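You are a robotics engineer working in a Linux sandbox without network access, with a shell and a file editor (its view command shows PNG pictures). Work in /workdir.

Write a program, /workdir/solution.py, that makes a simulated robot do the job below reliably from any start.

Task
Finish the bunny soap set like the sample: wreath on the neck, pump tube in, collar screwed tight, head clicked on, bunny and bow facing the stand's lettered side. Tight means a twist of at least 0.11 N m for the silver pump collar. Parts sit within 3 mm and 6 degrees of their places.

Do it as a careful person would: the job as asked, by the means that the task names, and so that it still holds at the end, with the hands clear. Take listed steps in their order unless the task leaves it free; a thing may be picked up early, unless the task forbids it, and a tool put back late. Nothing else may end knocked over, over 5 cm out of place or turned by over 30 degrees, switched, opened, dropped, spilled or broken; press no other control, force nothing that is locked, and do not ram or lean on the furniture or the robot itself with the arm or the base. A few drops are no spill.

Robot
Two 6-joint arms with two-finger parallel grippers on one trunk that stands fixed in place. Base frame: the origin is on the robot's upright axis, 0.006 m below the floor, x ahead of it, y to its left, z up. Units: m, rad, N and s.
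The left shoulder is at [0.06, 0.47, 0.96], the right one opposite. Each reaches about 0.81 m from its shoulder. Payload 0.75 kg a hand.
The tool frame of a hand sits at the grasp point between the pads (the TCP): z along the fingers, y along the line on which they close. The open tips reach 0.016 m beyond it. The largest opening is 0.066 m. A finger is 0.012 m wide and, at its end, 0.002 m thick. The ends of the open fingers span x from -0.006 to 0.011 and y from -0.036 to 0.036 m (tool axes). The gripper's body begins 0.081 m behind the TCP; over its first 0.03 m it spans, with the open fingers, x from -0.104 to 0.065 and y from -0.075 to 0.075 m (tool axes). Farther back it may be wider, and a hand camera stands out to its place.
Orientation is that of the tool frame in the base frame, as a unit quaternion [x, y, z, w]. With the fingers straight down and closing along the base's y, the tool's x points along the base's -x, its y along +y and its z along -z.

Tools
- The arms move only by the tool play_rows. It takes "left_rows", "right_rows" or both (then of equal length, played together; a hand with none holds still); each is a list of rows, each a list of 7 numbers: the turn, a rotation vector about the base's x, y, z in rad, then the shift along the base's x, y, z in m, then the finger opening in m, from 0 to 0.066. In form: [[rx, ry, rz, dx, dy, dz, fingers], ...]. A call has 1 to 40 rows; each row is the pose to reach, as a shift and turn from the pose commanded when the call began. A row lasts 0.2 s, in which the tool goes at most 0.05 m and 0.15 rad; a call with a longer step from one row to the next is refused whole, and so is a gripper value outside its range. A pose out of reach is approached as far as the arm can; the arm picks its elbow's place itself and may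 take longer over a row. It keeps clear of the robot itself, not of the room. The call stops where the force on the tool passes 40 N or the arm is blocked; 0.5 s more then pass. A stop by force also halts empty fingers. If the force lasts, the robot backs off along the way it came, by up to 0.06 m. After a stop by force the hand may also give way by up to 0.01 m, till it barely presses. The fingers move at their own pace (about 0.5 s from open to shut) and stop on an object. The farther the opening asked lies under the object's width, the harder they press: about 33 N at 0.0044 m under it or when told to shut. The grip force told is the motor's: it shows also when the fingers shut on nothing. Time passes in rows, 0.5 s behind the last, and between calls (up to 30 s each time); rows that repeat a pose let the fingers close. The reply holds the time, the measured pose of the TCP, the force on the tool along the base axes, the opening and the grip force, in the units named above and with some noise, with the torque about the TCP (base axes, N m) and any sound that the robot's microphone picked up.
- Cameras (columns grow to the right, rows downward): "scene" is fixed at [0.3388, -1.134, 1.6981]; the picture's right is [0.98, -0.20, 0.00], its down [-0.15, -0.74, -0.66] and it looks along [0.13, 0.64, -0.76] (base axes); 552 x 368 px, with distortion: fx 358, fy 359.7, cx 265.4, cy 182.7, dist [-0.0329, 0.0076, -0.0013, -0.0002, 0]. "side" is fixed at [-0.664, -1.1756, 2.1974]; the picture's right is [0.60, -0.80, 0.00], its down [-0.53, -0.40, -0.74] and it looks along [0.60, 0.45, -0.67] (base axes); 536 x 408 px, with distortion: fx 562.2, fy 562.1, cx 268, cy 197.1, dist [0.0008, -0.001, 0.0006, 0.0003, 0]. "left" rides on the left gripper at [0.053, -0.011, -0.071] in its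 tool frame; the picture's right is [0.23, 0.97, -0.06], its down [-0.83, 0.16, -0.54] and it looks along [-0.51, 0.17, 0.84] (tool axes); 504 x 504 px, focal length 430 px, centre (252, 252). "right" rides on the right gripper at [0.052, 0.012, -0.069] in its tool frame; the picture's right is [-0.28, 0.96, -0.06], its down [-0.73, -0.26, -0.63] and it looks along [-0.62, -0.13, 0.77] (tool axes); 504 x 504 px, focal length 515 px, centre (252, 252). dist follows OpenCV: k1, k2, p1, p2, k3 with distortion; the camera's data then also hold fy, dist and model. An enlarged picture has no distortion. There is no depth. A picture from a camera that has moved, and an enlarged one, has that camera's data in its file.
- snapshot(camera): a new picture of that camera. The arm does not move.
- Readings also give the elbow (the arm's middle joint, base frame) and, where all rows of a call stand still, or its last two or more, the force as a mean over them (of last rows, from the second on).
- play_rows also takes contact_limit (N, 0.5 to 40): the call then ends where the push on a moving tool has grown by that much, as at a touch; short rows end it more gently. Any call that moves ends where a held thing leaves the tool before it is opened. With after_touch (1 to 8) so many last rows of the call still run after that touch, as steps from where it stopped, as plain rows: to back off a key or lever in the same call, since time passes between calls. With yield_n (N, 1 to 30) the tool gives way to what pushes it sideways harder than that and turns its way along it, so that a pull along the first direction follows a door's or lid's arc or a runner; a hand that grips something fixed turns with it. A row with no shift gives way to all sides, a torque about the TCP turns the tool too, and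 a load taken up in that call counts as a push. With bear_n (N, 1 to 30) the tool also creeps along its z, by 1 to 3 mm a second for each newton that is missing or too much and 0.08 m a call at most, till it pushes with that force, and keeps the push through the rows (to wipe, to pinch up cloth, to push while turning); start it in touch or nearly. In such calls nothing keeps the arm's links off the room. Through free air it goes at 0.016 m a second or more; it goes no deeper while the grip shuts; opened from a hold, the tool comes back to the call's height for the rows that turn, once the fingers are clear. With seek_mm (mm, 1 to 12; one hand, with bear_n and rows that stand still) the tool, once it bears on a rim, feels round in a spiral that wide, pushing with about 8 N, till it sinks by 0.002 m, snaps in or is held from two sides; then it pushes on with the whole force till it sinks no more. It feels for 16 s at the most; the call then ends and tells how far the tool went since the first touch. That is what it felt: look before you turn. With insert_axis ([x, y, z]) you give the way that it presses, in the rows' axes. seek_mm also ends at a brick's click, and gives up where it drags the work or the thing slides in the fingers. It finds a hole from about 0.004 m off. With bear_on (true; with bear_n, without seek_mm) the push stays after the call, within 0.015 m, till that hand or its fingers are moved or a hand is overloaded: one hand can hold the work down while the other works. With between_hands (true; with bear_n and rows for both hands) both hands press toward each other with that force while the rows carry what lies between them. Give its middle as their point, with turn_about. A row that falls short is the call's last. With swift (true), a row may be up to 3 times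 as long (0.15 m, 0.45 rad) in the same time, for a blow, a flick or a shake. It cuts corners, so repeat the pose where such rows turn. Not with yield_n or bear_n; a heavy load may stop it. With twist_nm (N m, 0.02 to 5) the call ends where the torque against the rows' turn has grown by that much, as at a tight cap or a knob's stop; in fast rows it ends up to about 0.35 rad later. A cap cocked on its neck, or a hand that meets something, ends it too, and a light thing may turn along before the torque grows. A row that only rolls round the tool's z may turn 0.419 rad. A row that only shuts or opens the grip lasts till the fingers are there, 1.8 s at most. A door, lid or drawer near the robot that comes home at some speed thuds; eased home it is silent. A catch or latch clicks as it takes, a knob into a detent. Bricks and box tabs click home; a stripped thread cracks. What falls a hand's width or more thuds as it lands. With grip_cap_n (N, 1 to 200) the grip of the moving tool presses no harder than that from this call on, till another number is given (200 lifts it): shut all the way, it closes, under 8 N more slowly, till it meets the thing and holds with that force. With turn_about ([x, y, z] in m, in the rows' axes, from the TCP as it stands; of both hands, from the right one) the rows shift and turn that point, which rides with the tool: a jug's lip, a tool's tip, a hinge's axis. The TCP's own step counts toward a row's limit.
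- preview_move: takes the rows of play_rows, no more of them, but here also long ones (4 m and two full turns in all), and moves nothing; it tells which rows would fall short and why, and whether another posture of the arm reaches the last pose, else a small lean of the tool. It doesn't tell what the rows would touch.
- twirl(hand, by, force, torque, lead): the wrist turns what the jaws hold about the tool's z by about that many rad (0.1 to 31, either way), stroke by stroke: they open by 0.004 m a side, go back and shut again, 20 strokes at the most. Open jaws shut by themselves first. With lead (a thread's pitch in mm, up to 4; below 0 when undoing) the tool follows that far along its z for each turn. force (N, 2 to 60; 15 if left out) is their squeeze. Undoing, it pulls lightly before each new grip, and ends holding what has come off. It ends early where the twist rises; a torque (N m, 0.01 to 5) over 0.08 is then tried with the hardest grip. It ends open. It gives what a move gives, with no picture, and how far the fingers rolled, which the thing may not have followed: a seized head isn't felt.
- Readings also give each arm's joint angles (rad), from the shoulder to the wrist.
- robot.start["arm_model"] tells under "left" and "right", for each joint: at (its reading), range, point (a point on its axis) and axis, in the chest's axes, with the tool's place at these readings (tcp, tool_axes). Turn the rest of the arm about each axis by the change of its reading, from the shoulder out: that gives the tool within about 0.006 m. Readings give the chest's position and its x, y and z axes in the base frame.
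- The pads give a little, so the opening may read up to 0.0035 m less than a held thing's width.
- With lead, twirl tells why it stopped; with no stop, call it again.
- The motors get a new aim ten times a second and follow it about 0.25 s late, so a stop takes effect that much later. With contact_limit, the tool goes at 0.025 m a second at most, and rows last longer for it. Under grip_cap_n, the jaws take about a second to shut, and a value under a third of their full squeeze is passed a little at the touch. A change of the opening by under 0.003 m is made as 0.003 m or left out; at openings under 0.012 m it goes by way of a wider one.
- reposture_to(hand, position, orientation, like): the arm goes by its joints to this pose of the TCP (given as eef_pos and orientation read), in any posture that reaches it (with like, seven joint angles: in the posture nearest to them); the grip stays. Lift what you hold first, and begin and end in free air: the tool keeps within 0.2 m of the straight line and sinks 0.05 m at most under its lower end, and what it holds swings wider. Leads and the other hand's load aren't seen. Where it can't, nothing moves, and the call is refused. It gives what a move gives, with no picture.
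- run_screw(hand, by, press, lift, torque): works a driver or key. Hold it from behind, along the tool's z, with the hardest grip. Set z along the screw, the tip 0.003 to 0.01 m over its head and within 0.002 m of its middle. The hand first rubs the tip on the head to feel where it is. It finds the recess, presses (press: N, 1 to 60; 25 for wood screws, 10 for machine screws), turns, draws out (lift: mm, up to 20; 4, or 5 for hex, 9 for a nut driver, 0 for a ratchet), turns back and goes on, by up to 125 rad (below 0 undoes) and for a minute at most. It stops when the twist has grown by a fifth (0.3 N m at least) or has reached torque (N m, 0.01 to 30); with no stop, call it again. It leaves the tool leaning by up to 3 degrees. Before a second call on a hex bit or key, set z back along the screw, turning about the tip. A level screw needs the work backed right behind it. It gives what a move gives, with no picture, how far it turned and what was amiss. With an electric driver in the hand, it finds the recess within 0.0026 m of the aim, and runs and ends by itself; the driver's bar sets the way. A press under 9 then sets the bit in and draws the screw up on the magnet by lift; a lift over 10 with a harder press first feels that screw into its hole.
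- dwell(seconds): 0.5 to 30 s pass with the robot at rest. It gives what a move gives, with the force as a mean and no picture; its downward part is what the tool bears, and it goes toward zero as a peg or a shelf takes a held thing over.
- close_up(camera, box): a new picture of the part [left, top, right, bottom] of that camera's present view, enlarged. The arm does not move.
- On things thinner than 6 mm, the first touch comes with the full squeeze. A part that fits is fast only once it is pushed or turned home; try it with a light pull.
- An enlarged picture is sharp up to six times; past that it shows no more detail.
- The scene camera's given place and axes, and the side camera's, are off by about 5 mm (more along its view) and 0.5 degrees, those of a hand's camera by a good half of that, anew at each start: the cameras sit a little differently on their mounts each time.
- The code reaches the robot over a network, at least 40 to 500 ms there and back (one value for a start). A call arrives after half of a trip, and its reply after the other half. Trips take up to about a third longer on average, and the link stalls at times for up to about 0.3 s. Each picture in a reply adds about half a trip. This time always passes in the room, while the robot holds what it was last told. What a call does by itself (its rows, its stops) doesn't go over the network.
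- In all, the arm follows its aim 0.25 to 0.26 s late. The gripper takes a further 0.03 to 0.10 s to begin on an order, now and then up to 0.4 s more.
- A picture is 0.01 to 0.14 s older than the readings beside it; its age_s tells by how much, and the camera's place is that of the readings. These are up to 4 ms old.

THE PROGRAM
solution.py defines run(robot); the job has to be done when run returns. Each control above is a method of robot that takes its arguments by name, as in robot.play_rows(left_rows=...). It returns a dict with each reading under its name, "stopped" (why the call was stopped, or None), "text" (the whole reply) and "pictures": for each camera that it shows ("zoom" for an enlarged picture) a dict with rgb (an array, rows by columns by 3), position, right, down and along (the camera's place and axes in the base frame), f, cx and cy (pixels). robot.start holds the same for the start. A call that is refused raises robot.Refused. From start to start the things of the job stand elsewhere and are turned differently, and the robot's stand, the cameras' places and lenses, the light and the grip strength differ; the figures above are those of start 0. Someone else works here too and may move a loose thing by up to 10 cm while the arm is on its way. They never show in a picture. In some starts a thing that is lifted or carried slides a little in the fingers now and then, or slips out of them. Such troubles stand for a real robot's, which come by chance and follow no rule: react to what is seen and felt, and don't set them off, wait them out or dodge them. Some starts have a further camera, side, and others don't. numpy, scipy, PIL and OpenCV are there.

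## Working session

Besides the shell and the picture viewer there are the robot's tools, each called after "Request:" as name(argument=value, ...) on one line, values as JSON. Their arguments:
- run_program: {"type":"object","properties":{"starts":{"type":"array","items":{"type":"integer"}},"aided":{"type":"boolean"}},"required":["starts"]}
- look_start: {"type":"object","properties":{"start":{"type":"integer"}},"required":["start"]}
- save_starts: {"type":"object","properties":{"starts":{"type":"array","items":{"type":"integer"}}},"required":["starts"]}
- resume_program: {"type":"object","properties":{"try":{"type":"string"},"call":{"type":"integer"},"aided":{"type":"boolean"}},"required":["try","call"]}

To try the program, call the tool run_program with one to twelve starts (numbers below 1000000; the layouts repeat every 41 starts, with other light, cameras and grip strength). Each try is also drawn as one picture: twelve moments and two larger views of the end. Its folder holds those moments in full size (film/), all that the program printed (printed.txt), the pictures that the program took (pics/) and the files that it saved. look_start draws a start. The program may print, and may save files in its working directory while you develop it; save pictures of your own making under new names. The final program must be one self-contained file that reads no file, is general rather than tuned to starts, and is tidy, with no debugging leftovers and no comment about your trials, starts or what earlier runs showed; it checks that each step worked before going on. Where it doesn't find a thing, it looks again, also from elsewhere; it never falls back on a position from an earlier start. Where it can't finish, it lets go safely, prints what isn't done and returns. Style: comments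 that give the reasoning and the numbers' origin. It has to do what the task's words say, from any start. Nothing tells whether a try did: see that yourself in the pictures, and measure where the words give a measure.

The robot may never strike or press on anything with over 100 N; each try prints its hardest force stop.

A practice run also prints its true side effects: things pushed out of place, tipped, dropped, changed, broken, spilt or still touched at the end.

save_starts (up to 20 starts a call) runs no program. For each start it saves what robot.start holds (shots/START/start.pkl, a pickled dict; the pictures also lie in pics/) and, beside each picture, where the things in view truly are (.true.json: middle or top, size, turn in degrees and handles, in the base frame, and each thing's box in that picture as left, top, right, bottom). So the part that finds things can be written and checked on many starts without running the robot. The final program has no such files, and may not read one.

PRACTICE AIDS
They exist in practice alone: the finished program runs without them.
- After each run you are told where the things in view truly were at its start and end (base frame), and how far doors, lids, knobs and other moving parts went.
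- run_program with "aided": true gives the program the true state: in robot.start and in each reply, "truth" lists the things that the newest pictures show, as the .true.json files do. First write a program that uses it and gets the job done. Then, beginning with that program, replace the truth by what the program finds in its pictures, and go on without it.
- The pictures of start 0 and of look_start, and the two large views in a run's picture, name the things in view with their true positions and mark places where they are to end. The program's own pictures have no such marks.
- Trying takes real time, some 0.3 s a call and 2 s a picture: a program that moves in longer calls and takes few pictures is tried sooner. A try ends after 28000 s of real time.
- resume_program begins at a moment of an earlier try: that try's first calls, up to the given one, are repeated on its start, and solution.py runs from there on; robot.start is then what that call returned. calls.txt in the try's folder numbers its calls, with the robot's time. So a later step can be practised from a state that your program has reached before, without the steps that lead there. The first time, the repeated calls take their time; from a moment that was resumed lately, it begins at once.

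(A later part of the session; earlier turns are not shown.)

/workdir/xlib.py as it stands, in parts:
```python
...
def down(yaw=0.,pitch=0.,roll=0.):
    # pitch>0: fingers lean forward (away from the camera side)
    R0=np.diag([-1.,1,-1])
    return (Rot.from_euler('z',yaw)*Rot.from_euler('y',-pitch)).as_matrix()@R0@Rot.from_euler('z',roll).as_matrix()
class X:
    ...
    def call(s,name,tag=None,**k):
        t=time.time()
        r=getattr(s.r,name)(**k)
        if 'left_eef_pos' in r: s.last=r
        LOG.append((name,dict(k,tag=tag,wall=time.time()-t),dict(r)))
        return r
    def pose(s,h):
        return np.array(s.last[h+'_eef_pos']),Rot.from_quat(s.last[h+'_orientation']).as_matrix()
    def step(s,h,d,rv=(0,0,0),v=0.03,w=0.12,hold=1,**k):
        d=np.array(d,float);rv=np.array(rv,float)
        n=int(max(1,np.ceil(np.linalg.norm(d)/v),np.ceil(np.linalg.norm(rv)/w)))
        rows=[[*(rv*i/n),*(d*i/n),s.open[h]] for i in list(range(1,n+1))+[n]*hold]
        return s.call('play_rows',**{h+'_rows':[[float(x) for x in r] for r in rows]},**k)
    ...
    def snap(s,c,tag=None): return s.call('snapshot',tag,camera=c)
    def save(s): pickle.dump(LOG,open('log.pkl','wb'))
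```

View /workdir/v/a.jpg

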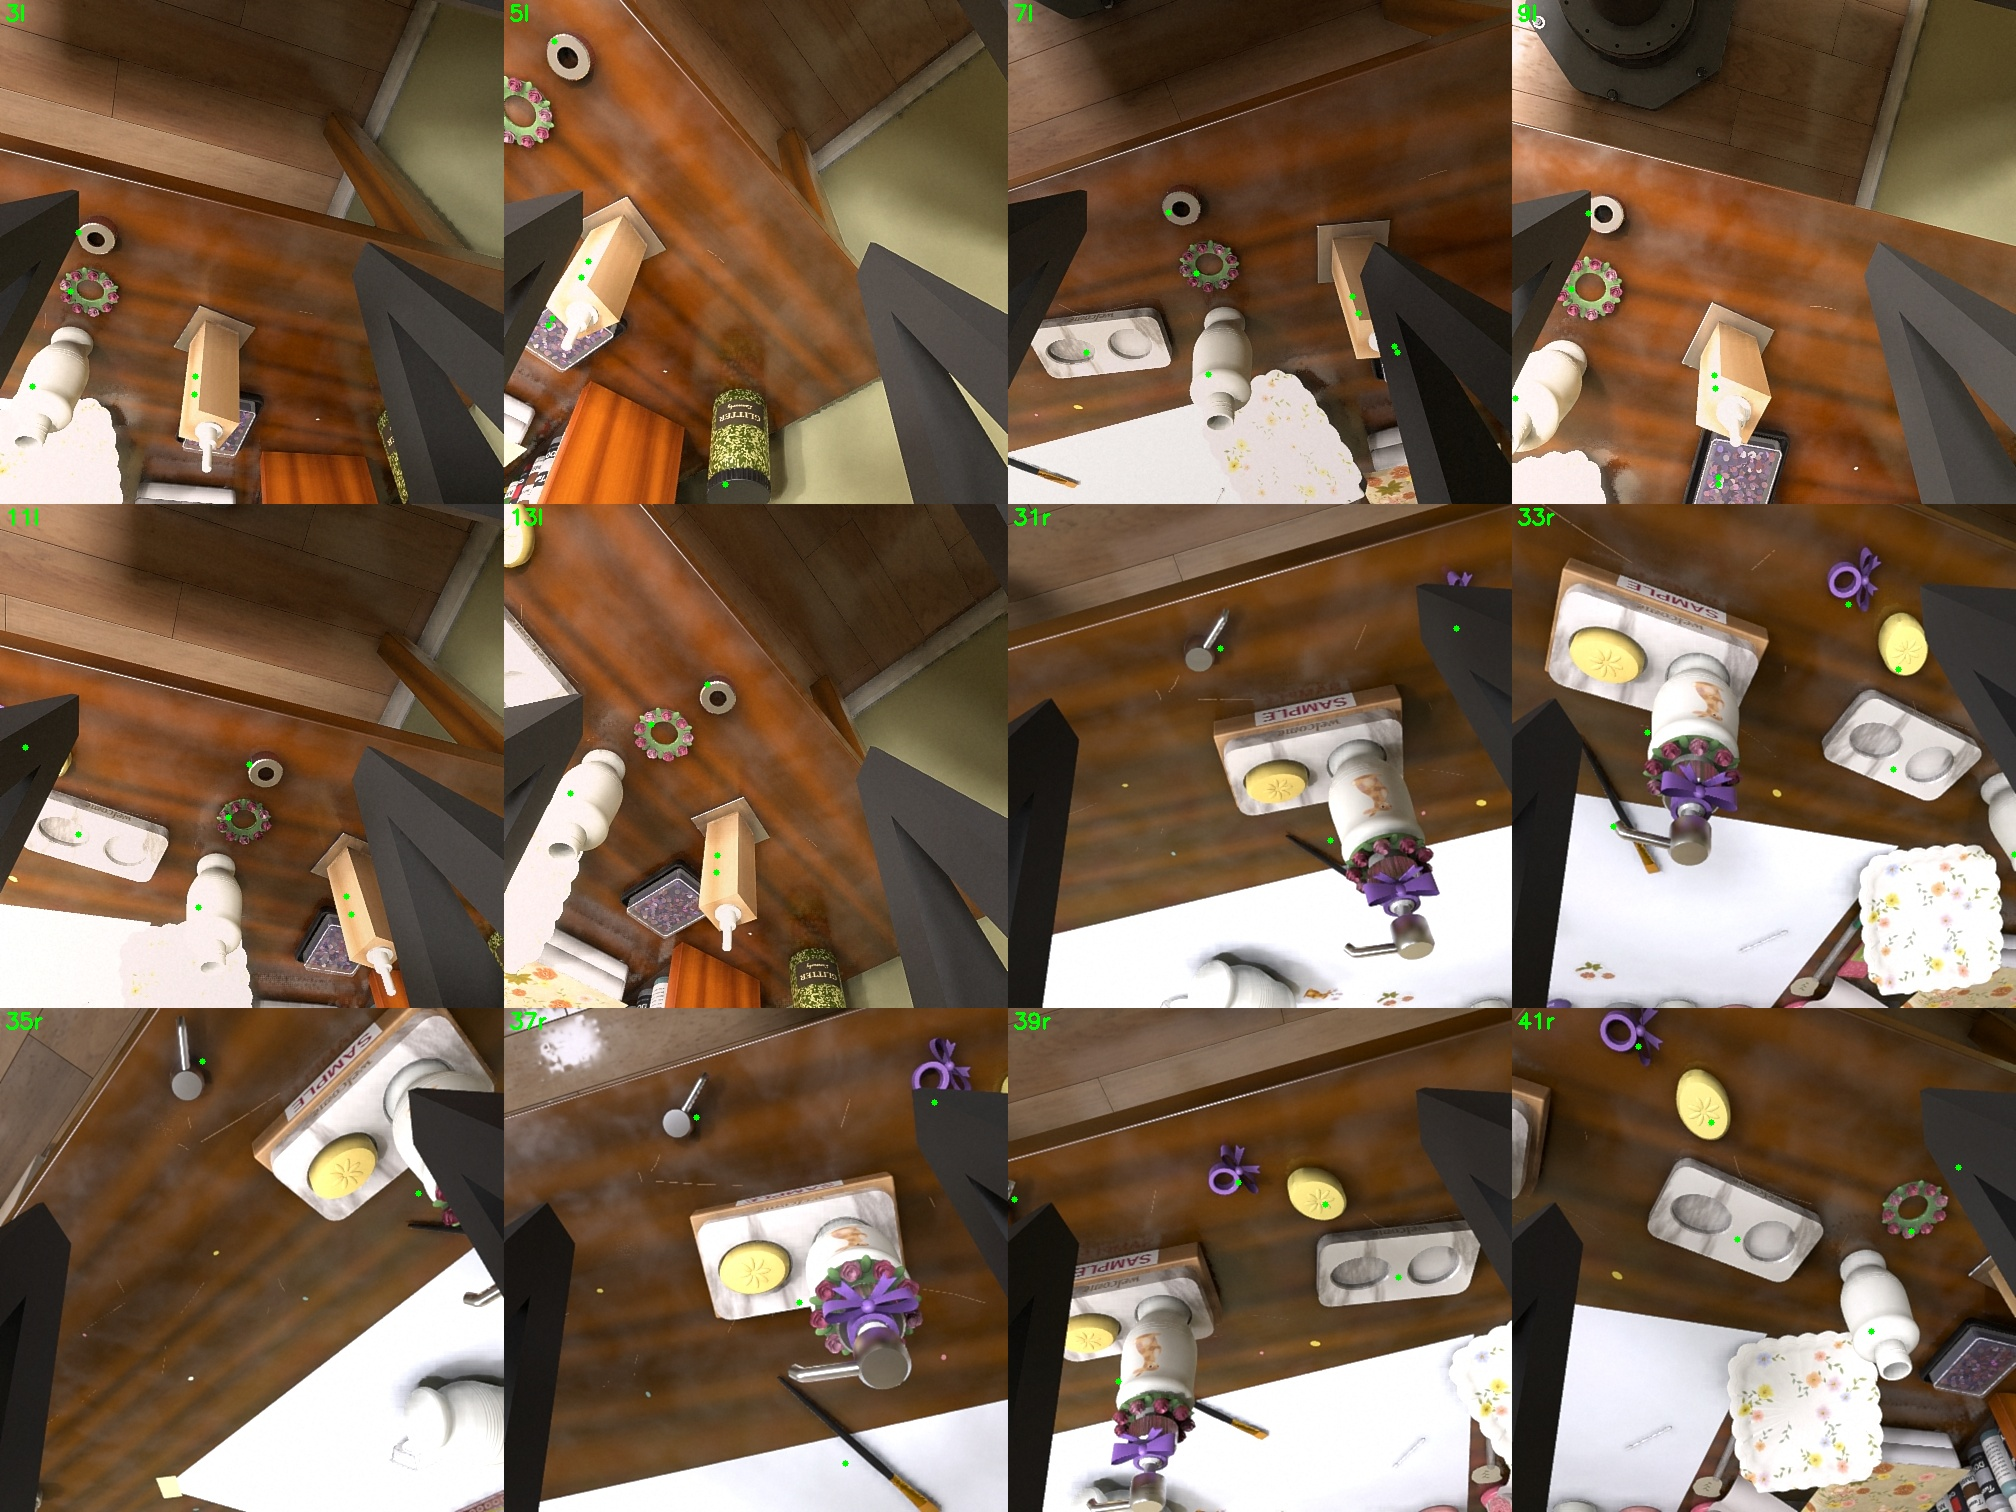

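```bash
cd /workdir; cat > ba.py <<'E'
import pickle,numpy as np,cv2,time,itertools
from scipy.spatial.transform import Rotation as Rot
import scipy.sparse as sp
def rot(v): return cv2.Rodrigues(np.asarray(v,float))[0]
def rvec(R): return Rot.from_matrix(R).as_rotvec()
def H(R,p):
    T=np.eye(4);T[:3,:3]=R;T[:3,3]=p;return T
inv=np.linalg.inv
JI=[0,1,3,4,5,6]
class Kin:
    def __init__(s,m,chest=(0,0,0.96)):
        s.at=np.array(m['at'])[JI];s.pt=np.array(m['point'])[JI]+chest;s.ax=np.array(m['axis'])[JI];s.ax/=np.linalg.norm(s.ax,axis=1)[:,None]
        s.T=H(Rot.from_matrix(np.array(m['tool_axes']).T).as_matrix(),np.array(m['tcp'])+chest)
    def fk(s,q,full=False):
        T=np.eye(4);P=[];A=[]
        for a,p,d in zip(s.ax,s.pt,q-s.at):
            P.append(T[:3,:3]@p+T[:3,3]);A.append(T[:3,:3]@a)
            R=rot(a*d);T=T@H(R,p-R@p)
        return (T@s.T,np.array(P),np.array(A)) if full else T@s.T
    def grav(s,q):
        T,P,A=s.fk(q,True)
        ms=[((P[1]+P[2])/2,0.8,1),((P[2]+P[4])/2,0.75,2),(P[4]*.55+T[:3,3]*.45,0.7,5)]
        return np.array([sum(np.cross(c-P[j],[0,0,-9.81*m])@A[j] for c,m,k in ms if k>=j) for j in range(6)])
def camT(p):
    return H(Rot.from_matrix(np.array([p['right'],p['down'],p['along']]).T).as_matrix(),p['position'])
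def load(run,zoom=False):
    L=pickle.load(open(run+'/log.pkl','rb'));V=[];last=L[0][2];prevq={h:np.array(last[h+'_joint angles'])[JI] for h in('left','right')};dq={h:np.zeros(6) for h in prevq}
    kin={h:Kin(last['arm_model'][h]) for h in prevq}
    for i,(n,k,r) in enumerate(L):
        if 'left_eef_pos' in r:
            last=r
            for h in prevq:
                q=np.array(r[h+'_joint angles'])[JI];d=q-prevq[h];dq[h]=np.where(abs(d)>.004,np.sign(d),dq[h]);prevq[h]=q
        if (n=='snapshot' or (zoom and n=='close_up')) and k['camera'] in prevq:
            h=k['camera'];p=list(r['pictures'].values())[0]
            V.append(dict(i=i,h=h,p=p,T=camT(p),q=prevq[h],dq=dq[h],truth=r.get('truth'),tag=k.get('tag'),zoom=n=='close_up',tool=H(Rot.from_quat(last[h+'_orientation']).as_matrix(),last[h+'_eef_pos']),open=last[h+'_opening'],F=np.r_[last[h+'_contact_force'],last[h+'_wrist_torque']]))
    return L,V,kin
def feats(V):
    sift=cv2.SIFT_create(2500,contrastThreshold=0.012)
    for h in('left','right'):
        vs=[v for v in V if v['h']==h]
        if not vs: continue
        st=np.array([cv2.GaussianBlur(v['p']['rgb'],(0,0),1.5) for v in vs]).astype(float)
        m=(np.percentile(st.max(3)-st.min(3),85,axis=0)<22)&(np.percentile(st.max(3),85,axis=0)<110)
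        m=cv2.dilate(m.astype(np.uint8),np.ones((15,15)))
        for v in vs:
            g=cv2.cvtColor(v['p']['rgb'],cv2.COLOR_RGB2GRAY)
            kp,d=sift.detectAndCompute(g,(1-m)*255)
            v['uv']=np.array([k.pt for k in kp])+0.25;v['d']=np.sqrt(d/d.sum(1,keepdims=True));v['sz']=np.array([k.size for k in kp])
            v['n']=(v['uv']-[v['p']['cx'],v['p']['cy']])/v['p']['f']
def match(V):
    par={}
    def f(a):
        while par.setdefault(a,a)!=a: a=par[a]
        return a
    for i,j in itertools.combinations(range(len(V)),2):
        a,b=V[i],V[j];S=a['d']@b['d'].T
        k=S.argmax(1);ar=np.arange(len(k));best=S[ar,k];mut=S.argmax(0)[k]==ar;S[ar,k]=0
        ok=mut&((1-best)<0.6*(1-S.max(1)))
        ia=ar[ok];ib=k[ok]
        if len(ia)<15: continue
        E,m=cv2.findEssentialMat(a['n'][ia],b['n'][ib],np.eye(3),cv2.RANSAC,.999,1/450)
        if m is None or m.sum()<15: continue
        for x,y in zip(ia[m.ravel()>0],ib[m.ravel()>0]): par[f((i,x))]=f((j,y))
    tr={}
    for a in list(par): tr.setdefault(f(a),[]).append(a)
    tr=[t for t in tr.values() if len(t)>=3 and len({v for v,_ in t})==len(t)]
    return np.array([(k,v,*V[v]['n'][x],V[v]['sz'][x]) for k,t in enumerate(tr) for v,x in t])
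def tri(obs,Ts):
    k=obs[:,0].astype(int);v=obs[:,1].astype(int)
    d=np.einsum('nij,nj->ni',Ts[v,:3,:3],np.c_[obs[:,2:4],np.ones(len(k))]);d/=np.linalg.norm(d,axis=1)[:,None]
    M=np.eye(3)-d[:,:,None]*d[:,None];A=np.zeros((k.max()+1,3,3));b=np.zeros((k.max()+1,3))
    np.add.at(A,k,M+1e-3*np.eye(3));np.add.at(b,k,np.einsum('nij,nj->ni',M,Ts[v,:3,3])+1e-3*(Ts[v,:3,3]+.4*d))
    return np.linalg.solve(A,b[...,None])[...,0]
def bundle(obs,poses,sig,it=25,th=None,f=460,X=None):
    """poses(theta)->(n,4,4)"""
    th=np.zeros(len(sig)) if th is None else th.copy();k=obs[:,0].astype(int);v=obs[:,1].astype(int);n=len(k)
    if X is None: X=tri(obs,poses(th))
    s0=(0.25+0.05*obs[:,4])/f
    for itn in range(it):
        Ts=poses(th)
        if itn%4==0:
            D=np.zeros((len(Ts),6,len(th)))
            for j in range(len(th)):
                t=th.copy();t[j]+=1e-6;E=(inv(Ts)@poses(t))/1e-6
                D[:,:,j]=np.c_[E[:,2,1],E[:,0,2],E[:,1,0],E[:,:3,3]]
            D=D.reshape(-1,len(th))
        R=Ts[v,:3,:3];c=np.einsum('nji,nj->ni',R,X[k]-Ts[v,:3,3]);z=np.maximum(c[:,2],.03);u=c[:,:2]/z[:,None];r=u-obs[:,2:4]
        e=np.linalg.norm(r,axis=1)/s0;sc=max(2,30*0.7**itn);w=1/np.sqrt(1+(e/sc)**2)/s0
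        P=np.zeros((n,2,3));P[:,0,0]=P[:,1,1]=1;P[:,:,2]=-u;P*=(w/z)[:,None,None]
        Jc=np.concatenate([np.cross(P,c[:,None]),-P],2);Jx=P@R.transpose(0,2,1)
        rows=np.arange(2*n).reshape(n,2,1)
        A=sp.csr_matrix((Jc.ravel(),(np.broadcast_to(rows,Jc.shape).ravel(),np.broadcast_to(v[:,None,None]*6+np.arange(6),Jc.shape).ravel())),(2*n,6*len(Ts)))
        B=sp.csr_matrix((Jx.ravel(),(np.broadcast_to(rows,Jx.shape).ravel(),np.broadcast_to(k[:,None,None]*3+np.arange(3),Jx.shape).ravel())),(2*n,3*len(X)))
        C=np.zeros((len(X),3,3));np.add.at(C,k,Jx.transpose(0,2,1)@Jx);Ci=sp.bsr_matrix((inv(C+np.eye(3)*100),np.arange(len(X)),np.arange(len(X)+1)))
        rr=(r*w[:,None]).ravel();W=A.T@B
        Hc=(A.T@A-W@Ci@W.T).toarray();g=A.T@rr-W@(Ci@(B.T@rr))
        Hh=D.T@Hc@D+np.diag(1/sig**2)
        d=-np.linalg.solve(Hh,D.T@g+th/sig**2);th+=d
        X=X-(Ci@(B.T@(rr+A@(D@d)))).reshape(-1,3)
    return th,X,np.linalg.norm(r,axis=1)*f,np.sqrt(np.diag(inv(Hh)))
def tw(t): return H(rot(t[:3]),t[3:])
E
cat > a2.py <<'E'
from ba import *
import sys
np.set_printoptions(precision=2,suppress=True,linewidth=200)
L,V,kin=load(sys.argv[1]);t=time.time();feats(V);obs=match(V);print(len(obs),time.time()-t,np.bincount(obs[:,1].astype(int)))
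T0=np.array([v['T'] for v in V])
for v in V: v['g']=kin[v['h']].grav(v['q']);v['M']=inv(kin[v['h']].fk(v['q']))@v['T']
def free(th): return np.array([T@tw(t) for T,t in zip(T0,th.reshape(-1,6))])
th,X,e,sd=bundle(obs,free,np.tile([.05]*3+[.006]*3,len(V)));print('free',np.percentile(e,[50,75,90]))
def model(th):
    o=[]
    for v in V:
        t=th.reshape(2,-1)[int(v['h']=='right')]
        o.append(kin[v['h']].fk(v['q']+t[:6]+t[12:18]*v['g']+t[18:24]*v['dq']+t[24:30]*np.tanh(v['g']/.05)+t[30:36]*(v['q']-kin[v['h']].at))@v['M']@tw(t[6:12]))
    return np.array(o)
for name,m in (('cam',(0,1,0,0,0,0)),('off',(1,.1,0,0,0,0)),('off+cam',(1,1,0,0,0,0)),('+sag',(1,1,1,0,0,0)),('+backlash',(1,1,1,1,0,0)),('+gplay',(1,1,1,0,1,0)),('+gain',(1,1,1,0,0,1)),('all',(1,1,1,1,1,1))):
    sig=np.tile(np.r_[[.04*m[0]]*6,[.05*m[1]]*3,[.004]*3,[.02*m[2]]*6,[.01*m[3]]*6,[.01*m[4]]*6,[.02*m[5]]*6]+1e-7,2)
    th,X,e,sd=bundle(obs,model,sig,it=17);print(name,np.percentile(e,[50,75,90]))
    if name in('+sag','all'): print(np.c_[th.reshape(-1,6)*1e3,sd.reshape(-1,6)*1e3])
E
python3 a2.py runs/003_start0
```

```text
4100 4.661317825317383 [  8  13  50  10  44  25 113  62 195 179 184 205  74 163 101  81 214 169 214 343 414 415 424 400]
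free [0.28 0.52 1.13]
cam [0.93 3.04 6.64]
off [0.64 1.53 4.24]
off+cam [0.64 1.53 4.26]
+sag [0.58 1.41 4.37]
[[ -0.37 -19.16  71.89  15.6  -35.13  92.13   0.7    2.19   5.56   0.64   1.54  22.92]
 [  4.08 -59.85  92.77   6.13   2.75   2.83   1.53  12.22  19.39   1.16   0.42   0.69]
 [  0.     0.02 -15.22  28.54  15.05  -0.08  20.     0.16   1.33   2.58   2.72  20.  ]
 [  0.     0.    -0.    -0.     0.     0.     0.     0.     0.     0.     0.     0.  ]
 [  0.    -0.     0.    -0.     0.    -0.     0.     0.     0.     0.     0.     0.  ]
 [  0.    -0.    -0.    -0.     0.    -0.     0.     0.     0.     0.     0.     0.  ]
 [  9.5   -6.35  -9.6  -15.66 -38.54  65.89   0.63   1.36   2.1    0.32   0.83  20.35]
 [  2.02  11.33 -15.96   0.65   0.32   5.78   1.31  12.84  15.81   1.02   0.28   0.37]
 [  0.     0.91   6.51  11.92 -13.72  -0.36  20.     0.08   0.53   1.74   1.49  20.  ]
 [  0.    -0.     0.    -0.    -0.    -0.     0.     0.     0.     0.     0.     0.  ]
 [  0.    -0.    -0.     0.    -0.    -0.     0.     0.     0.     0.     0.     0.  ]
 [  0.     0.    -0.    -0.     0.    -0.     0.     0.     0.     0.     0.     0.  ]]
+backlash [0.5  1.04 4.76]
+gplay [0.56 1.26 4.31]
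+gain [0.52 1.31 4.26]
all [0.46 0.99 4.67]
[[ -5.85 -24.88 211.43  31.53 -44.69  31.57   1.57  12.15  15.77   1.3    3.69  19.83]
 [  4.29 -31.09  50.56   2.14  -0.51   2.19   1.8   10.8   16.5    1.09   0.78   0.87]
 [  0.     6.05 -67.03  26.2  -18.6    0.01  20.     1.41   4.26  17.72  10.67  20.  ]
 [ -0.04   1.32  -1.4    1.37   2.41  -1.08   0.27   0.3    0.45   0.59   0.08   0.12]
 [  0.    -1.55  13.21  -8.32   6.03   0.06  10.     9.71   9.73   1.04   1.41  10.  ]
 [-12.9  -70.1  -24.25 -46.52 -33.11   1.8    2.36   5.3    2.87   8.5    4.31   1.27]
 [ 10.02   6.22 -28.49 -16.59 -27.92 101.57   1.01  10.85  12.45   0.45   1.48  24.06]
 [  8.48  32.91 -42.35  -1.44   0.37   9.69   1.64  15.09  18.65   1.15   0.34   0.46]
 [  0.    -0.54  12.57 -79.04  -5.    -0.04  20.     0.73   2.66  11.56   3.35  20.  ]
 [ -0.19  -0.2    0.11  -0.27  -0.05  -1.12   0.09   0.08   0.14   0.1    0.1    0.07]
 [  0.     0.39  -1.78  -1.82  -3.45  -0.22  10.     9.71   9.71   1.01   1.02  10.  ]
 [ -3.54  -2.2  -13.11 -63.13 -15.74  -2.15   1.31   3.57   1.29   8.8    2.91   0.51]]
```

```bash
cd /workdir; cat > a3.py <<'E'
from ba import *
import sys
np.set_printoptions(precision=1,suppress=True,linewidth=200)
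L,V,kin=load(sys.argv[1]);t=time.time();feats(V);obs=match(V)
T0=np.array([v['T'] for v in V])
for v in V: v['g']=kin[v['h']].grav(v['q']);v['M']=inv(kin[v['h']].fk(v['q']))@v['T']
def model(th):
    o=[]
    for v,e in zip(V,th[36:].reshape(-1,6)):
        t=th[:36].reshape(2,-1)[int(v['h']=='right')]
        o.append(kin[v['h']].fk(v['q']+t[:6]+t[12:18]*v['g']+e)@v['M']@tw(t[6:12]))
    return np.array(o)
sig=np.r_[np.tile(np.r_[[.03]*6,[.03]*3,[.003]*3,[.01]*6],2),np.tile([.006]*6,len(V))]
th,X,e,sd=bundle(obs,model,sig,it=25);print(np.percentile(e,[50,75,90]))
print(np.c_[th[:36].reshape(-1,6)*1e3,sd[:36].reshape(-1,6)*1e3])
for v,a,b in zip(V,th[36:].reshape(-1,6),sd[36:].reshape(-1,6)): print(v['i'],v['h'][0],a*1e3,b*1e3,v['dq'].astype(int),v['g'][1:5])
E
python3 a3.py runs/003_start0
```

```text
[0.3 0.5 1.1]
[[-11.5  -7.7  13.8   4.2 -30.  -17.    3.6  11.9  21.2   5.2   8.1  20.2]
 [ -1.9  -2.9   8.3   0.6  -0.4  -0.7   4.5  11.6  17.    1.6   1.7   2.1]
 [  0.    0.5   0.2   0.9   0.4   0.   10.    1.5   6.7   9.8   9.6  10. ]
 [  1.9  22.9  68.4 -15.3 -81.7   2.1   3.8  11.3  20.    5.    6.6  20.2]
 [ -7.8 -15.2  21.7   1.6   2.5   2.2   4.2  13.4  15.7   1.5   1.4   1.7]
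 [  0.   -3.7  -9.2   3.8  -3.3   0.   10.    1.4   6.5   9.6   9.6  10. ]]
3 l [-0.9  1.7  0.3 -2.5 -0.5 -0.6] [4.1 4.8 4.6 3.3 4.5 4.9] [ 1 -1  1  0 -1  1] [ 3.1  3.1  0.  -0. ]
5 l [-0.5  0.5 -0.8 -3.7 -0.7 -1.1] [3.9 4.4 4.6 3.6 4.3 4.7] [-1  1 -1 -1  1  1] [3.8 3.2 0.  0. ]
7 l [-4.5 -1.  -3.1  0.2  2.7 -0.8] [3.2 3.9 3.6 4.  4.1 3.8] [-1  1  1  1 -1 -1] [ 4.   3.1 -0.  -0. ]
9 l [-2.6 -2.6 -2.  -3.9 -0.4 -0.1] [4.2 4.1 4.6 4.  4.3 5. ] [-1  1 -1  1  1  1] [ 5.8  2.9 -0.1 -0.2]
11 l [ 2.3  0.  -0.   2.2  0.1  5.1] [2.5 3.2 3.9 2.1 2.9 3.1] [ 1 -1  1 -1 -1  1] [ 5.3  3.2 -0.  -0. ]
13 l [ 1.7 -0.9 -1.3 -0.9  0.4  0.5] [3.2 3.7 4.5 3.7 4.  3.7] [-1  1 -1 -1  1  1] [5.9 3.2 0.  0. ]
15 l [-0.4 -0.5 -0.   1.2  0.2  0.3] [2.4 2.8 3.9 3.2 3.4 2.8] [-1  1  1  1 -1 -1] [ 6.   3.2 -0.  -0. ]
17 l [-2.2 -1.4  0.4 -2.1 -0.3 -4.1] [2.5 3.4 4.9 2.5 3.3 3.4] [-1  1 -1  1  1  1] [ 7.4  2.8 -0.1 -0.1]
19 l [ 1.9 -2.9  8.8  4.1 -4.9  1.4] [2.1 3.2 4.6 2.2 3.  2.4] [ 1  1 -1 -1 -1  1] [ 7.7  2.9 -0.  -0. ]
21 l [ 1.9  3.8  2.1  1.9  1.9 -1.1] [2.1 3.3 5.  2.3 3.1 2.5] [ 1  1 -1 -1  1  1] [ 7.8  2.8 -0.  -0. ]
23 l [ 1.4  1.3 -2.   1.9 -0.1  0. ] [2.1 3.4 5.  2.2 3.1 2.4] [ 1  1 -1 -1 -1 -1] [ 7.8  2.9 -0.  -0. ]
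25 l [ 1.5  1.7 -1.9  1.6  0.4 -0.3] [2.1 3.3 4.9 2.2 3.1 2.4] [ 1  1 -1 -1 -1 -1] [ 7.8  2.9 -0.  -0. ]
31 r [-6.8 -3.7 -0.8  2.7 -6.9 -2.8] [2.8 4.1 3.6 2.2 3.3 3.5] [ 1  1 -1 -1 -1  1] [ 3.7  3.1 -0.  -0. ]
33 r [-0.4  0.1 -4.9 -0.5 -0.2  3.9] [3.  3.3 3.4 3.9 3.9 3.4] [-1  1 -1  1  1 -1] [ 4.6  3.2 -0.   0. ]
35 r [ -9.    3.8 -10.9   8.   -3.2  -5.2] [2.7 3.4 3.2 2.6 2.9 3.3] [ 1  1  1 -1 -1  1] [ 4.6  3.1  0.  -0. ]
37 r [ -1.3   5.1 -10.8   0.6   8.8  -6.3] [2.6 3.1 3.9 2.9 3.1 2.8] [-1  1 -1  1  1 -1] [ 6.3  2.9 -0.1 -0.2]
39 r [ 1.6 -0.1 -2.  -0.4 -0.7  7.4] [2.3 2.5 3.3 2.1 2.4 2.6] [ 1 -1  1 -1 -1  1] [ 6.1  3.2  0.  -0. ]
41 r [ 2.7 -1.   0.3 -0.7  3.4  8. ] [2.6 3.  4.4 3.4 3.6 2.7] [-1  1 -1  1  1 -1] [ 6.8  3.1 -0.  -0. ]
43 r [ -0.5   6.5 -11.    2.4   1.    5.8] [2.2 2.8 3.8 3.  3.  2.4] [ 1  1  1 -1 -1  1] [ 6.8  3.1  0.  -0. ]
45 r [ 2.7 -5.7 12.5 -3.5 -3.9 -3.9] [1.9 2.9 4.2 2.1 2.7 2.3] [-1  1 -1  1  1 -1] [ 7.6  2.8 -0.1 -0. ]
47 r [ 3.4 -8.9 20.7 -3.3 -8.6 -3.1] [1.9 2.6 3.2 2.  2.5 2.1] [ 1 -1  1 -1 -1 -1] [ 7.6  2.8 -0.1 -0.1]
49 r [  3.4 -14.4  30.4  -4.5 -13.5  -3.9] [1.9 2.6 3.3 2.  2.4 2.2] [ 1  1 -1 -1  1 -1] [ 7.6  2.8 -0.1 -0.1]
51 r [ 2.2 11.1 -5.6 -0.8 11.1  0.6] [1.9 2.9 4.3 2.1 2.8 2.3] [ 1  1 -1 -1  1  1] [ 7.6  2.8 -0.1 -0.1]
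53 r [  2.    8.  -15.3  -0.5   9.4  -0.6] [1.9 3.  4.6 2.1 2.9 2.3] [ 1  1 -1 -1  1  1] [ 7.6  2.8 -0.1 -0.1]
```

```bash
cd /workdir
cat >> xlib.py <<'E'
import cv2
def rot(v): return cv2.Rodrigues(np.asarray(v,float))[0]
def rvec(R): return Rot.from_matrix(R).as_rotvec()
def Rz(a): return rot([0,0,a])
def Ry(a): return rot([0,a,0])
def H(R,p):
    T=np.eye(4);T[:3,:3]=R;T[:3,3]=p;return T
inv=np.linalg.inv
SG={'left':-1,'right':1};JI=[0,1,3,4,5,6]
def fk(h,q):
    s=SG[h];A=Rz(s*q[0]);B=A@Ry(q[1]+q[2]);R=B@Rz(s*q[3])@Ry(q[4])@Rz(s*q[5])
    return H(R,np.array([.06,-s*.47,.96])+.30594*(A@Ry(q[1]+.1974))[:,2]+.3*B[:,2]+.2*R[:,2])
def ik(h,T):
    s=SG[h];w=T[:3,3]-.2*T[:3,2]-[.06,-s*.47,.96];d=np.linalg.norm(w);az=np.arctan2(w[1],w[0])
    if d>.595: return None
    e=np.arccos((d*d-.30594**2-.09)/(2*.30594*.3));a=np.arccos(w[2]/d)-np.arctan2(.3*np.sin(e),.30594+.3*np.cos(e))
    M=(Rz(az)@Ry(a+e)).T@T[:3,:3];r,p,y=Rot.from_matrix(M).as_euler('ZYZ')
    if abs(r)>np.pi/2: r-=np.pi*np.sign(r);p=-p;y-=np.pi*np.sign(y)
    q=np.array([s*az,a-.1974,e+.1974,s*r,p,s*y])
    if q[4]>2.15 or abs(q[5])>3 or q[1]>1.2 or q[1]<-1.2: return None
    return q
def tool(x,h):
    p,R=x.pose(h);return H(R,p)
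def jmove(x,h,T,hold=3,**k):
    q1=ik(h,T);q0=np.array(x.last[h+'_joint angles'])[JI]
    if q1 is None: print('no ik');return None
    T0=tool(x,h);n=1
    while True:
        Ts=[T0]+[fk(h,q0+(q1-q0)*i/n) for i in range(1,n+1)]
        if all(np.linalg.norm(a[:3,3]-b[:3,3])<.04 and np.linalg.norm(rvec(a[:3,:3]@b[:3,:3].T))<.14 for a,b in zip(Ts,Ts[1:])): break
        n+=1
    Ts+=[Ts[-1]]*hold
    for i in range(0,len(Ts)-1,40):
        rows=[[float(v) for v in [*rvec(t[:3,:3]@Ts[i][:3,:3].T),*(t[:3,3]-Ts[i][:3,3]),x.open[h]]] for t in Ts[i+1:i+41]]
        r=x.call('play_rows',**{h+'_rows':rows},**k)
        if r['stopped']: print('STOP',r['stopped'])
    return r
def camT(p): return H(Rot.from_matrix(np.array([p['right'],p['down'],p['along']]).T).as_matrix(),p['position'])
def mount(x,h):
    s=x.r.start;return inv(H(Rot.from_quat(s[h+'_orientation']).as_matrix(),s[h+'_eef_pos']))@camT(s['pictures'][h])
def zoom(x,c,P,rad,tag=None):
    p=x.r.start['pictures'][c];T=tool(x,c)@mount(x,c) if c in SG else camT(p)
    q=inv(T)@np.r_[P,1];u=p['f']*q[:2]/q[2]+[p['cx'],p['cy']];r=min(180,max(30,p['f']*rad/q[2]));Hh,W=p['rgb'].shape[:2]
    u=np.clip(u,r,[W-r,Hh-r])
    return x.call('close_up',tag,camera=c,box=[int(u[0]-r),int(u[1]-r),int(u[0]+r),int(u[1]+r)])
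def aim(x,h,P,yaw,pitch,dist):
    R=down(yaw,pitch);M=mount(x,h);d=R@(M[:3,2]-.2*M[:3,1]);d/=np.linalg.norm(d)
    return H(R,np.array(P)-d*dist-R@M[:3,3])
def truth(x):
    return {t['name'].split()[-1]:t for t in x.r.start['truth'][:12] if t['name'] not in('paint bottle','soap dispenser bottle')}
E
cat > e2.py <<'E'
def run(robot):
    x=X(robot);tr=truth(x);print(list(tr))
    try:
        jmove(x,'left',H(down(-1.57,0.9),[0.2,0.2,1.10]))
        for yaw,pit in((0,0),(1.57,0),(3.0,0)):
            jmove(x,'right',H(down(yaw,pit),[0.2,-0.17,1.02]))
            x.snap('left','hand');zoom(x,'left',[0.2,-0.17,1.06],0.07,'fing')
        x.open['right']=0.0; x.step('right',[0,0,0],hold=4);zoom(x,'left',[0.2,-0.17,1.06],0.07,'fing');x.open['right']=.066
        jmove(x,'left',H(down(0,0),[0.25,0.35,1.08]))
        for h,names in(('right',('collar','head','stand','set')),('left',('bottle','tube','wreath','bow','soap'))):
            for n in names:
                P=np.array(tr[n]['centre']);rad=max(tr[n]['size'])/2+.018
                if n=='set': P=P+[0.005,0.033,0.07];rad=.06
                if n=='tube': P=P+[0,0,.06];rad=.04
                for yaw,pit,dist in((0,-0.3,0.3),(0.4*SG[h],0.1,0.25),(0.8*SG[h],0.45,0.28),(0.2*SG[h],0.8,0.27),(0.5*SG[h],1.0,0.27)):
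                    for k in range(8):
                        T=aim(x,h,P,yaw,pit,dist+.02*k);p=T[:3,3]
                        ok=p[2]>(0.93 if p[0]<0.25 else 1.0 if h=='right' else 0.95) and ik(h,T) is not None and ik(h,T)[4]>0.15
                        if ok: break
                    if not ok: print(n,yaw,pit,'skip');continue
                    jmove(x,h,T);x.snap(h,n);zoom(x,h,P,rad,n)
                jmove(x,h,H(down(0,0),[0.2,-0.2*SG[h],1.05]))
            jmove(x,h,H(down(0,0),[0.25,-0.4*SG[h],1.08]))
    finally: x.save()
E
cat xlib.py e2.py > solution.py
```

```text
(no output)
```

Request:
run_program(starts=[14], aided=true)

```text
start 14: the program ran to its end; ended at 126 s after 105 calls; force stops 0; side effects: none; picture: runs/004_start14/film.png
truly, at the start (base frame, m): marble soap stand middle [0.418, -0.055, 0.761], turned -157.0 degrees; small bunny bottle middle [0.355, 0.23, 0.82], turned -104.0 degrees; paper rose wreath middle [0.359, 0.148, 0.758], turned -80.0 degrees; white pump tube middle [0.456, 0.119, 0.84], turned -165.0 degrees; purple satin bow middle [0.349, 0.06, 0.759], turned 28.0 degrees; oval guest soap middle [0.296, 0.015, 0.763], turned 66.0 degrees; silver pump collar middle [0.299, -0.127, 0.761], turned 4.0 degrees; silver pump head middle [0.279, -0.19, 0.762], turned 19.0 degrees; tall pump holder middle [0.456, 0.119, 0.817], turned -94.0 degrees; sample soap set middle [0.386, -0.223, 0.861], turned -98.0 degrees; sealed sequin box middle [0.501, 0.286, 0.768], turned -117.0 degrees; black plastic tray middle [0.501, 0.286, 0.758], turned -117.0 degrees; scalloped paper plate middle [0.62, 0.106, 0.801], turned -71.0 degrees; wrapped napkin pack middle [0.647, 0.113, 0.798], turned -70.0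 degrees; glitter jar lid middle [0.481, 0.451, 0.864], turned -133.0 degrees; marble paperweight middle [0.68, 0.145, 0.776], turned -95.0 degrees
truly, at the end (base frame, m): marble soap stand middle [0.418, -0.055, 0.761], turned -157.0 degrees; small bunny bottle middle [0.355, 0.23, 0.82], turned -104.0 degrees; paper rose wreath middle [0.359, 0.148, 0.758], turned -80.0 degrees; white pump tube middle [0.456, 0.119, 0.84], turned -165.0 degrees; purple satin bow middle [0.349, 0.06, 0.759], turned 28.0 degrees; oval guest soap middle [0.296, 0.015, 0.763], turned 66.0 degrees; silver pump collar middle [0.299, -0.127, 0.761], turned 4.0 degrees; silver pump head middle [0.279, -0.19, 0.762], turned 19.0 degrees; glitter jar lid middle [0.481, 0.451, 0.864], turned -133.0 degrees; sample soap set middle [0.386, -0.223, 0.861], turned -98.0 degrees; glitter jar middle [0.481, 0.451, 0.81], turned -133.0 degrees; paint bottle cap middle [0.631, 0.43, 0.986], turned -38.0 degrees; paint bottle middle [0.631, 0.43, 0.941], turned -38.0 degrees; sealed sequin box middle [0.501, 0.286, 0.768], turned -117.0 degrees; black plastic tray middle [0.501, 0.286, 0.758], turned -117.0 degrees; tall pump holder middle [0.456, 0.119, 0.817], turned -94.0 degrees
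['stand', 'bottle', 'wreath', 'tube', 'bow', 'soap', 'collar', 'head', 'holder', 'set', 'box', 'tray']
collar 0.2 0.8 skip
collar 0.5 1.0 skip
head 0.2 0.8 skip
head 0.5 1.0 skip
stand 0 -0.3 skip
stand 0.2 0.8 skip
stand 0.5 1.0 skip
set 0 -0.3 skip
bottle -0.5 1.0 skip
tube 0 -0.3 skip
wreath -0.2 0.8 skip
wreath -0.5 1.0 skip
bow 0 -0.3 skip
bow -0.2 0.8 skip
bow -0.5 1.0 skip
soap 0 -0.3 skip
soap -0.2 0.8 skip
soap -0.5 1.0 skip
```

```bash
cd /workdir; cat > sheet.py <<'E'
import pickle,numpy as np,cv2,sys
def sheet(ims,out,cols=4,size=None):
    if size: ims=[cv2.resize(i,(size,size),interpolation=cv2.INTER_AREA) for i in ims]
    h=max(i.shape[0] for i in ims);w=max(i.shape[1] for i in ims);cols=min(cols,len(ims))
    S=np.zeros((h*((len(ims)+cols-1)//cols),w*cols,3),np.uint8)
    for k,i in enumerate(ims): S[k//cols*h:k//cols*h+i.shape[0],k%cols*w:k%cols*w+i.shape[1]]=i
    cv2.imwrite(out,S)
if __name__=='__main__':
    L=pickle.load(open(sys.argv[1]+'/log.pkl','rb'));ims=[]
    for i,(n,k,r) in enumerate(L):
        tag=k.get('tag')
        if n in('snapshot','close_up') and eval(sys.argv[2]):
            im=list(r['pictures'].values())[0]['rgb'][:,:,::-1].copy();cv2.putText(im,f'{i} {tag}',(5,20),0,0.7,(0,255,0),2);ims.append(im)
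    sheet(ims,sys.argv[3] if len(sys.argv)>3 else 'v/a.jpg',int(sys.argv[4]) if len(sys.argv)>4 else 4,int(sys.argv[5]) if len(sys.argv)>5 else None);print(len(ims))
E
python3 sheet.py runs/004_start14 "tag in('hand','fing')" v/a.jpg 4 400;python3 sheet.py runs/004_start14 "n=='close_up' and tag in('set','bottle','tube')" v/b.jpg
```

```text
7
12
```

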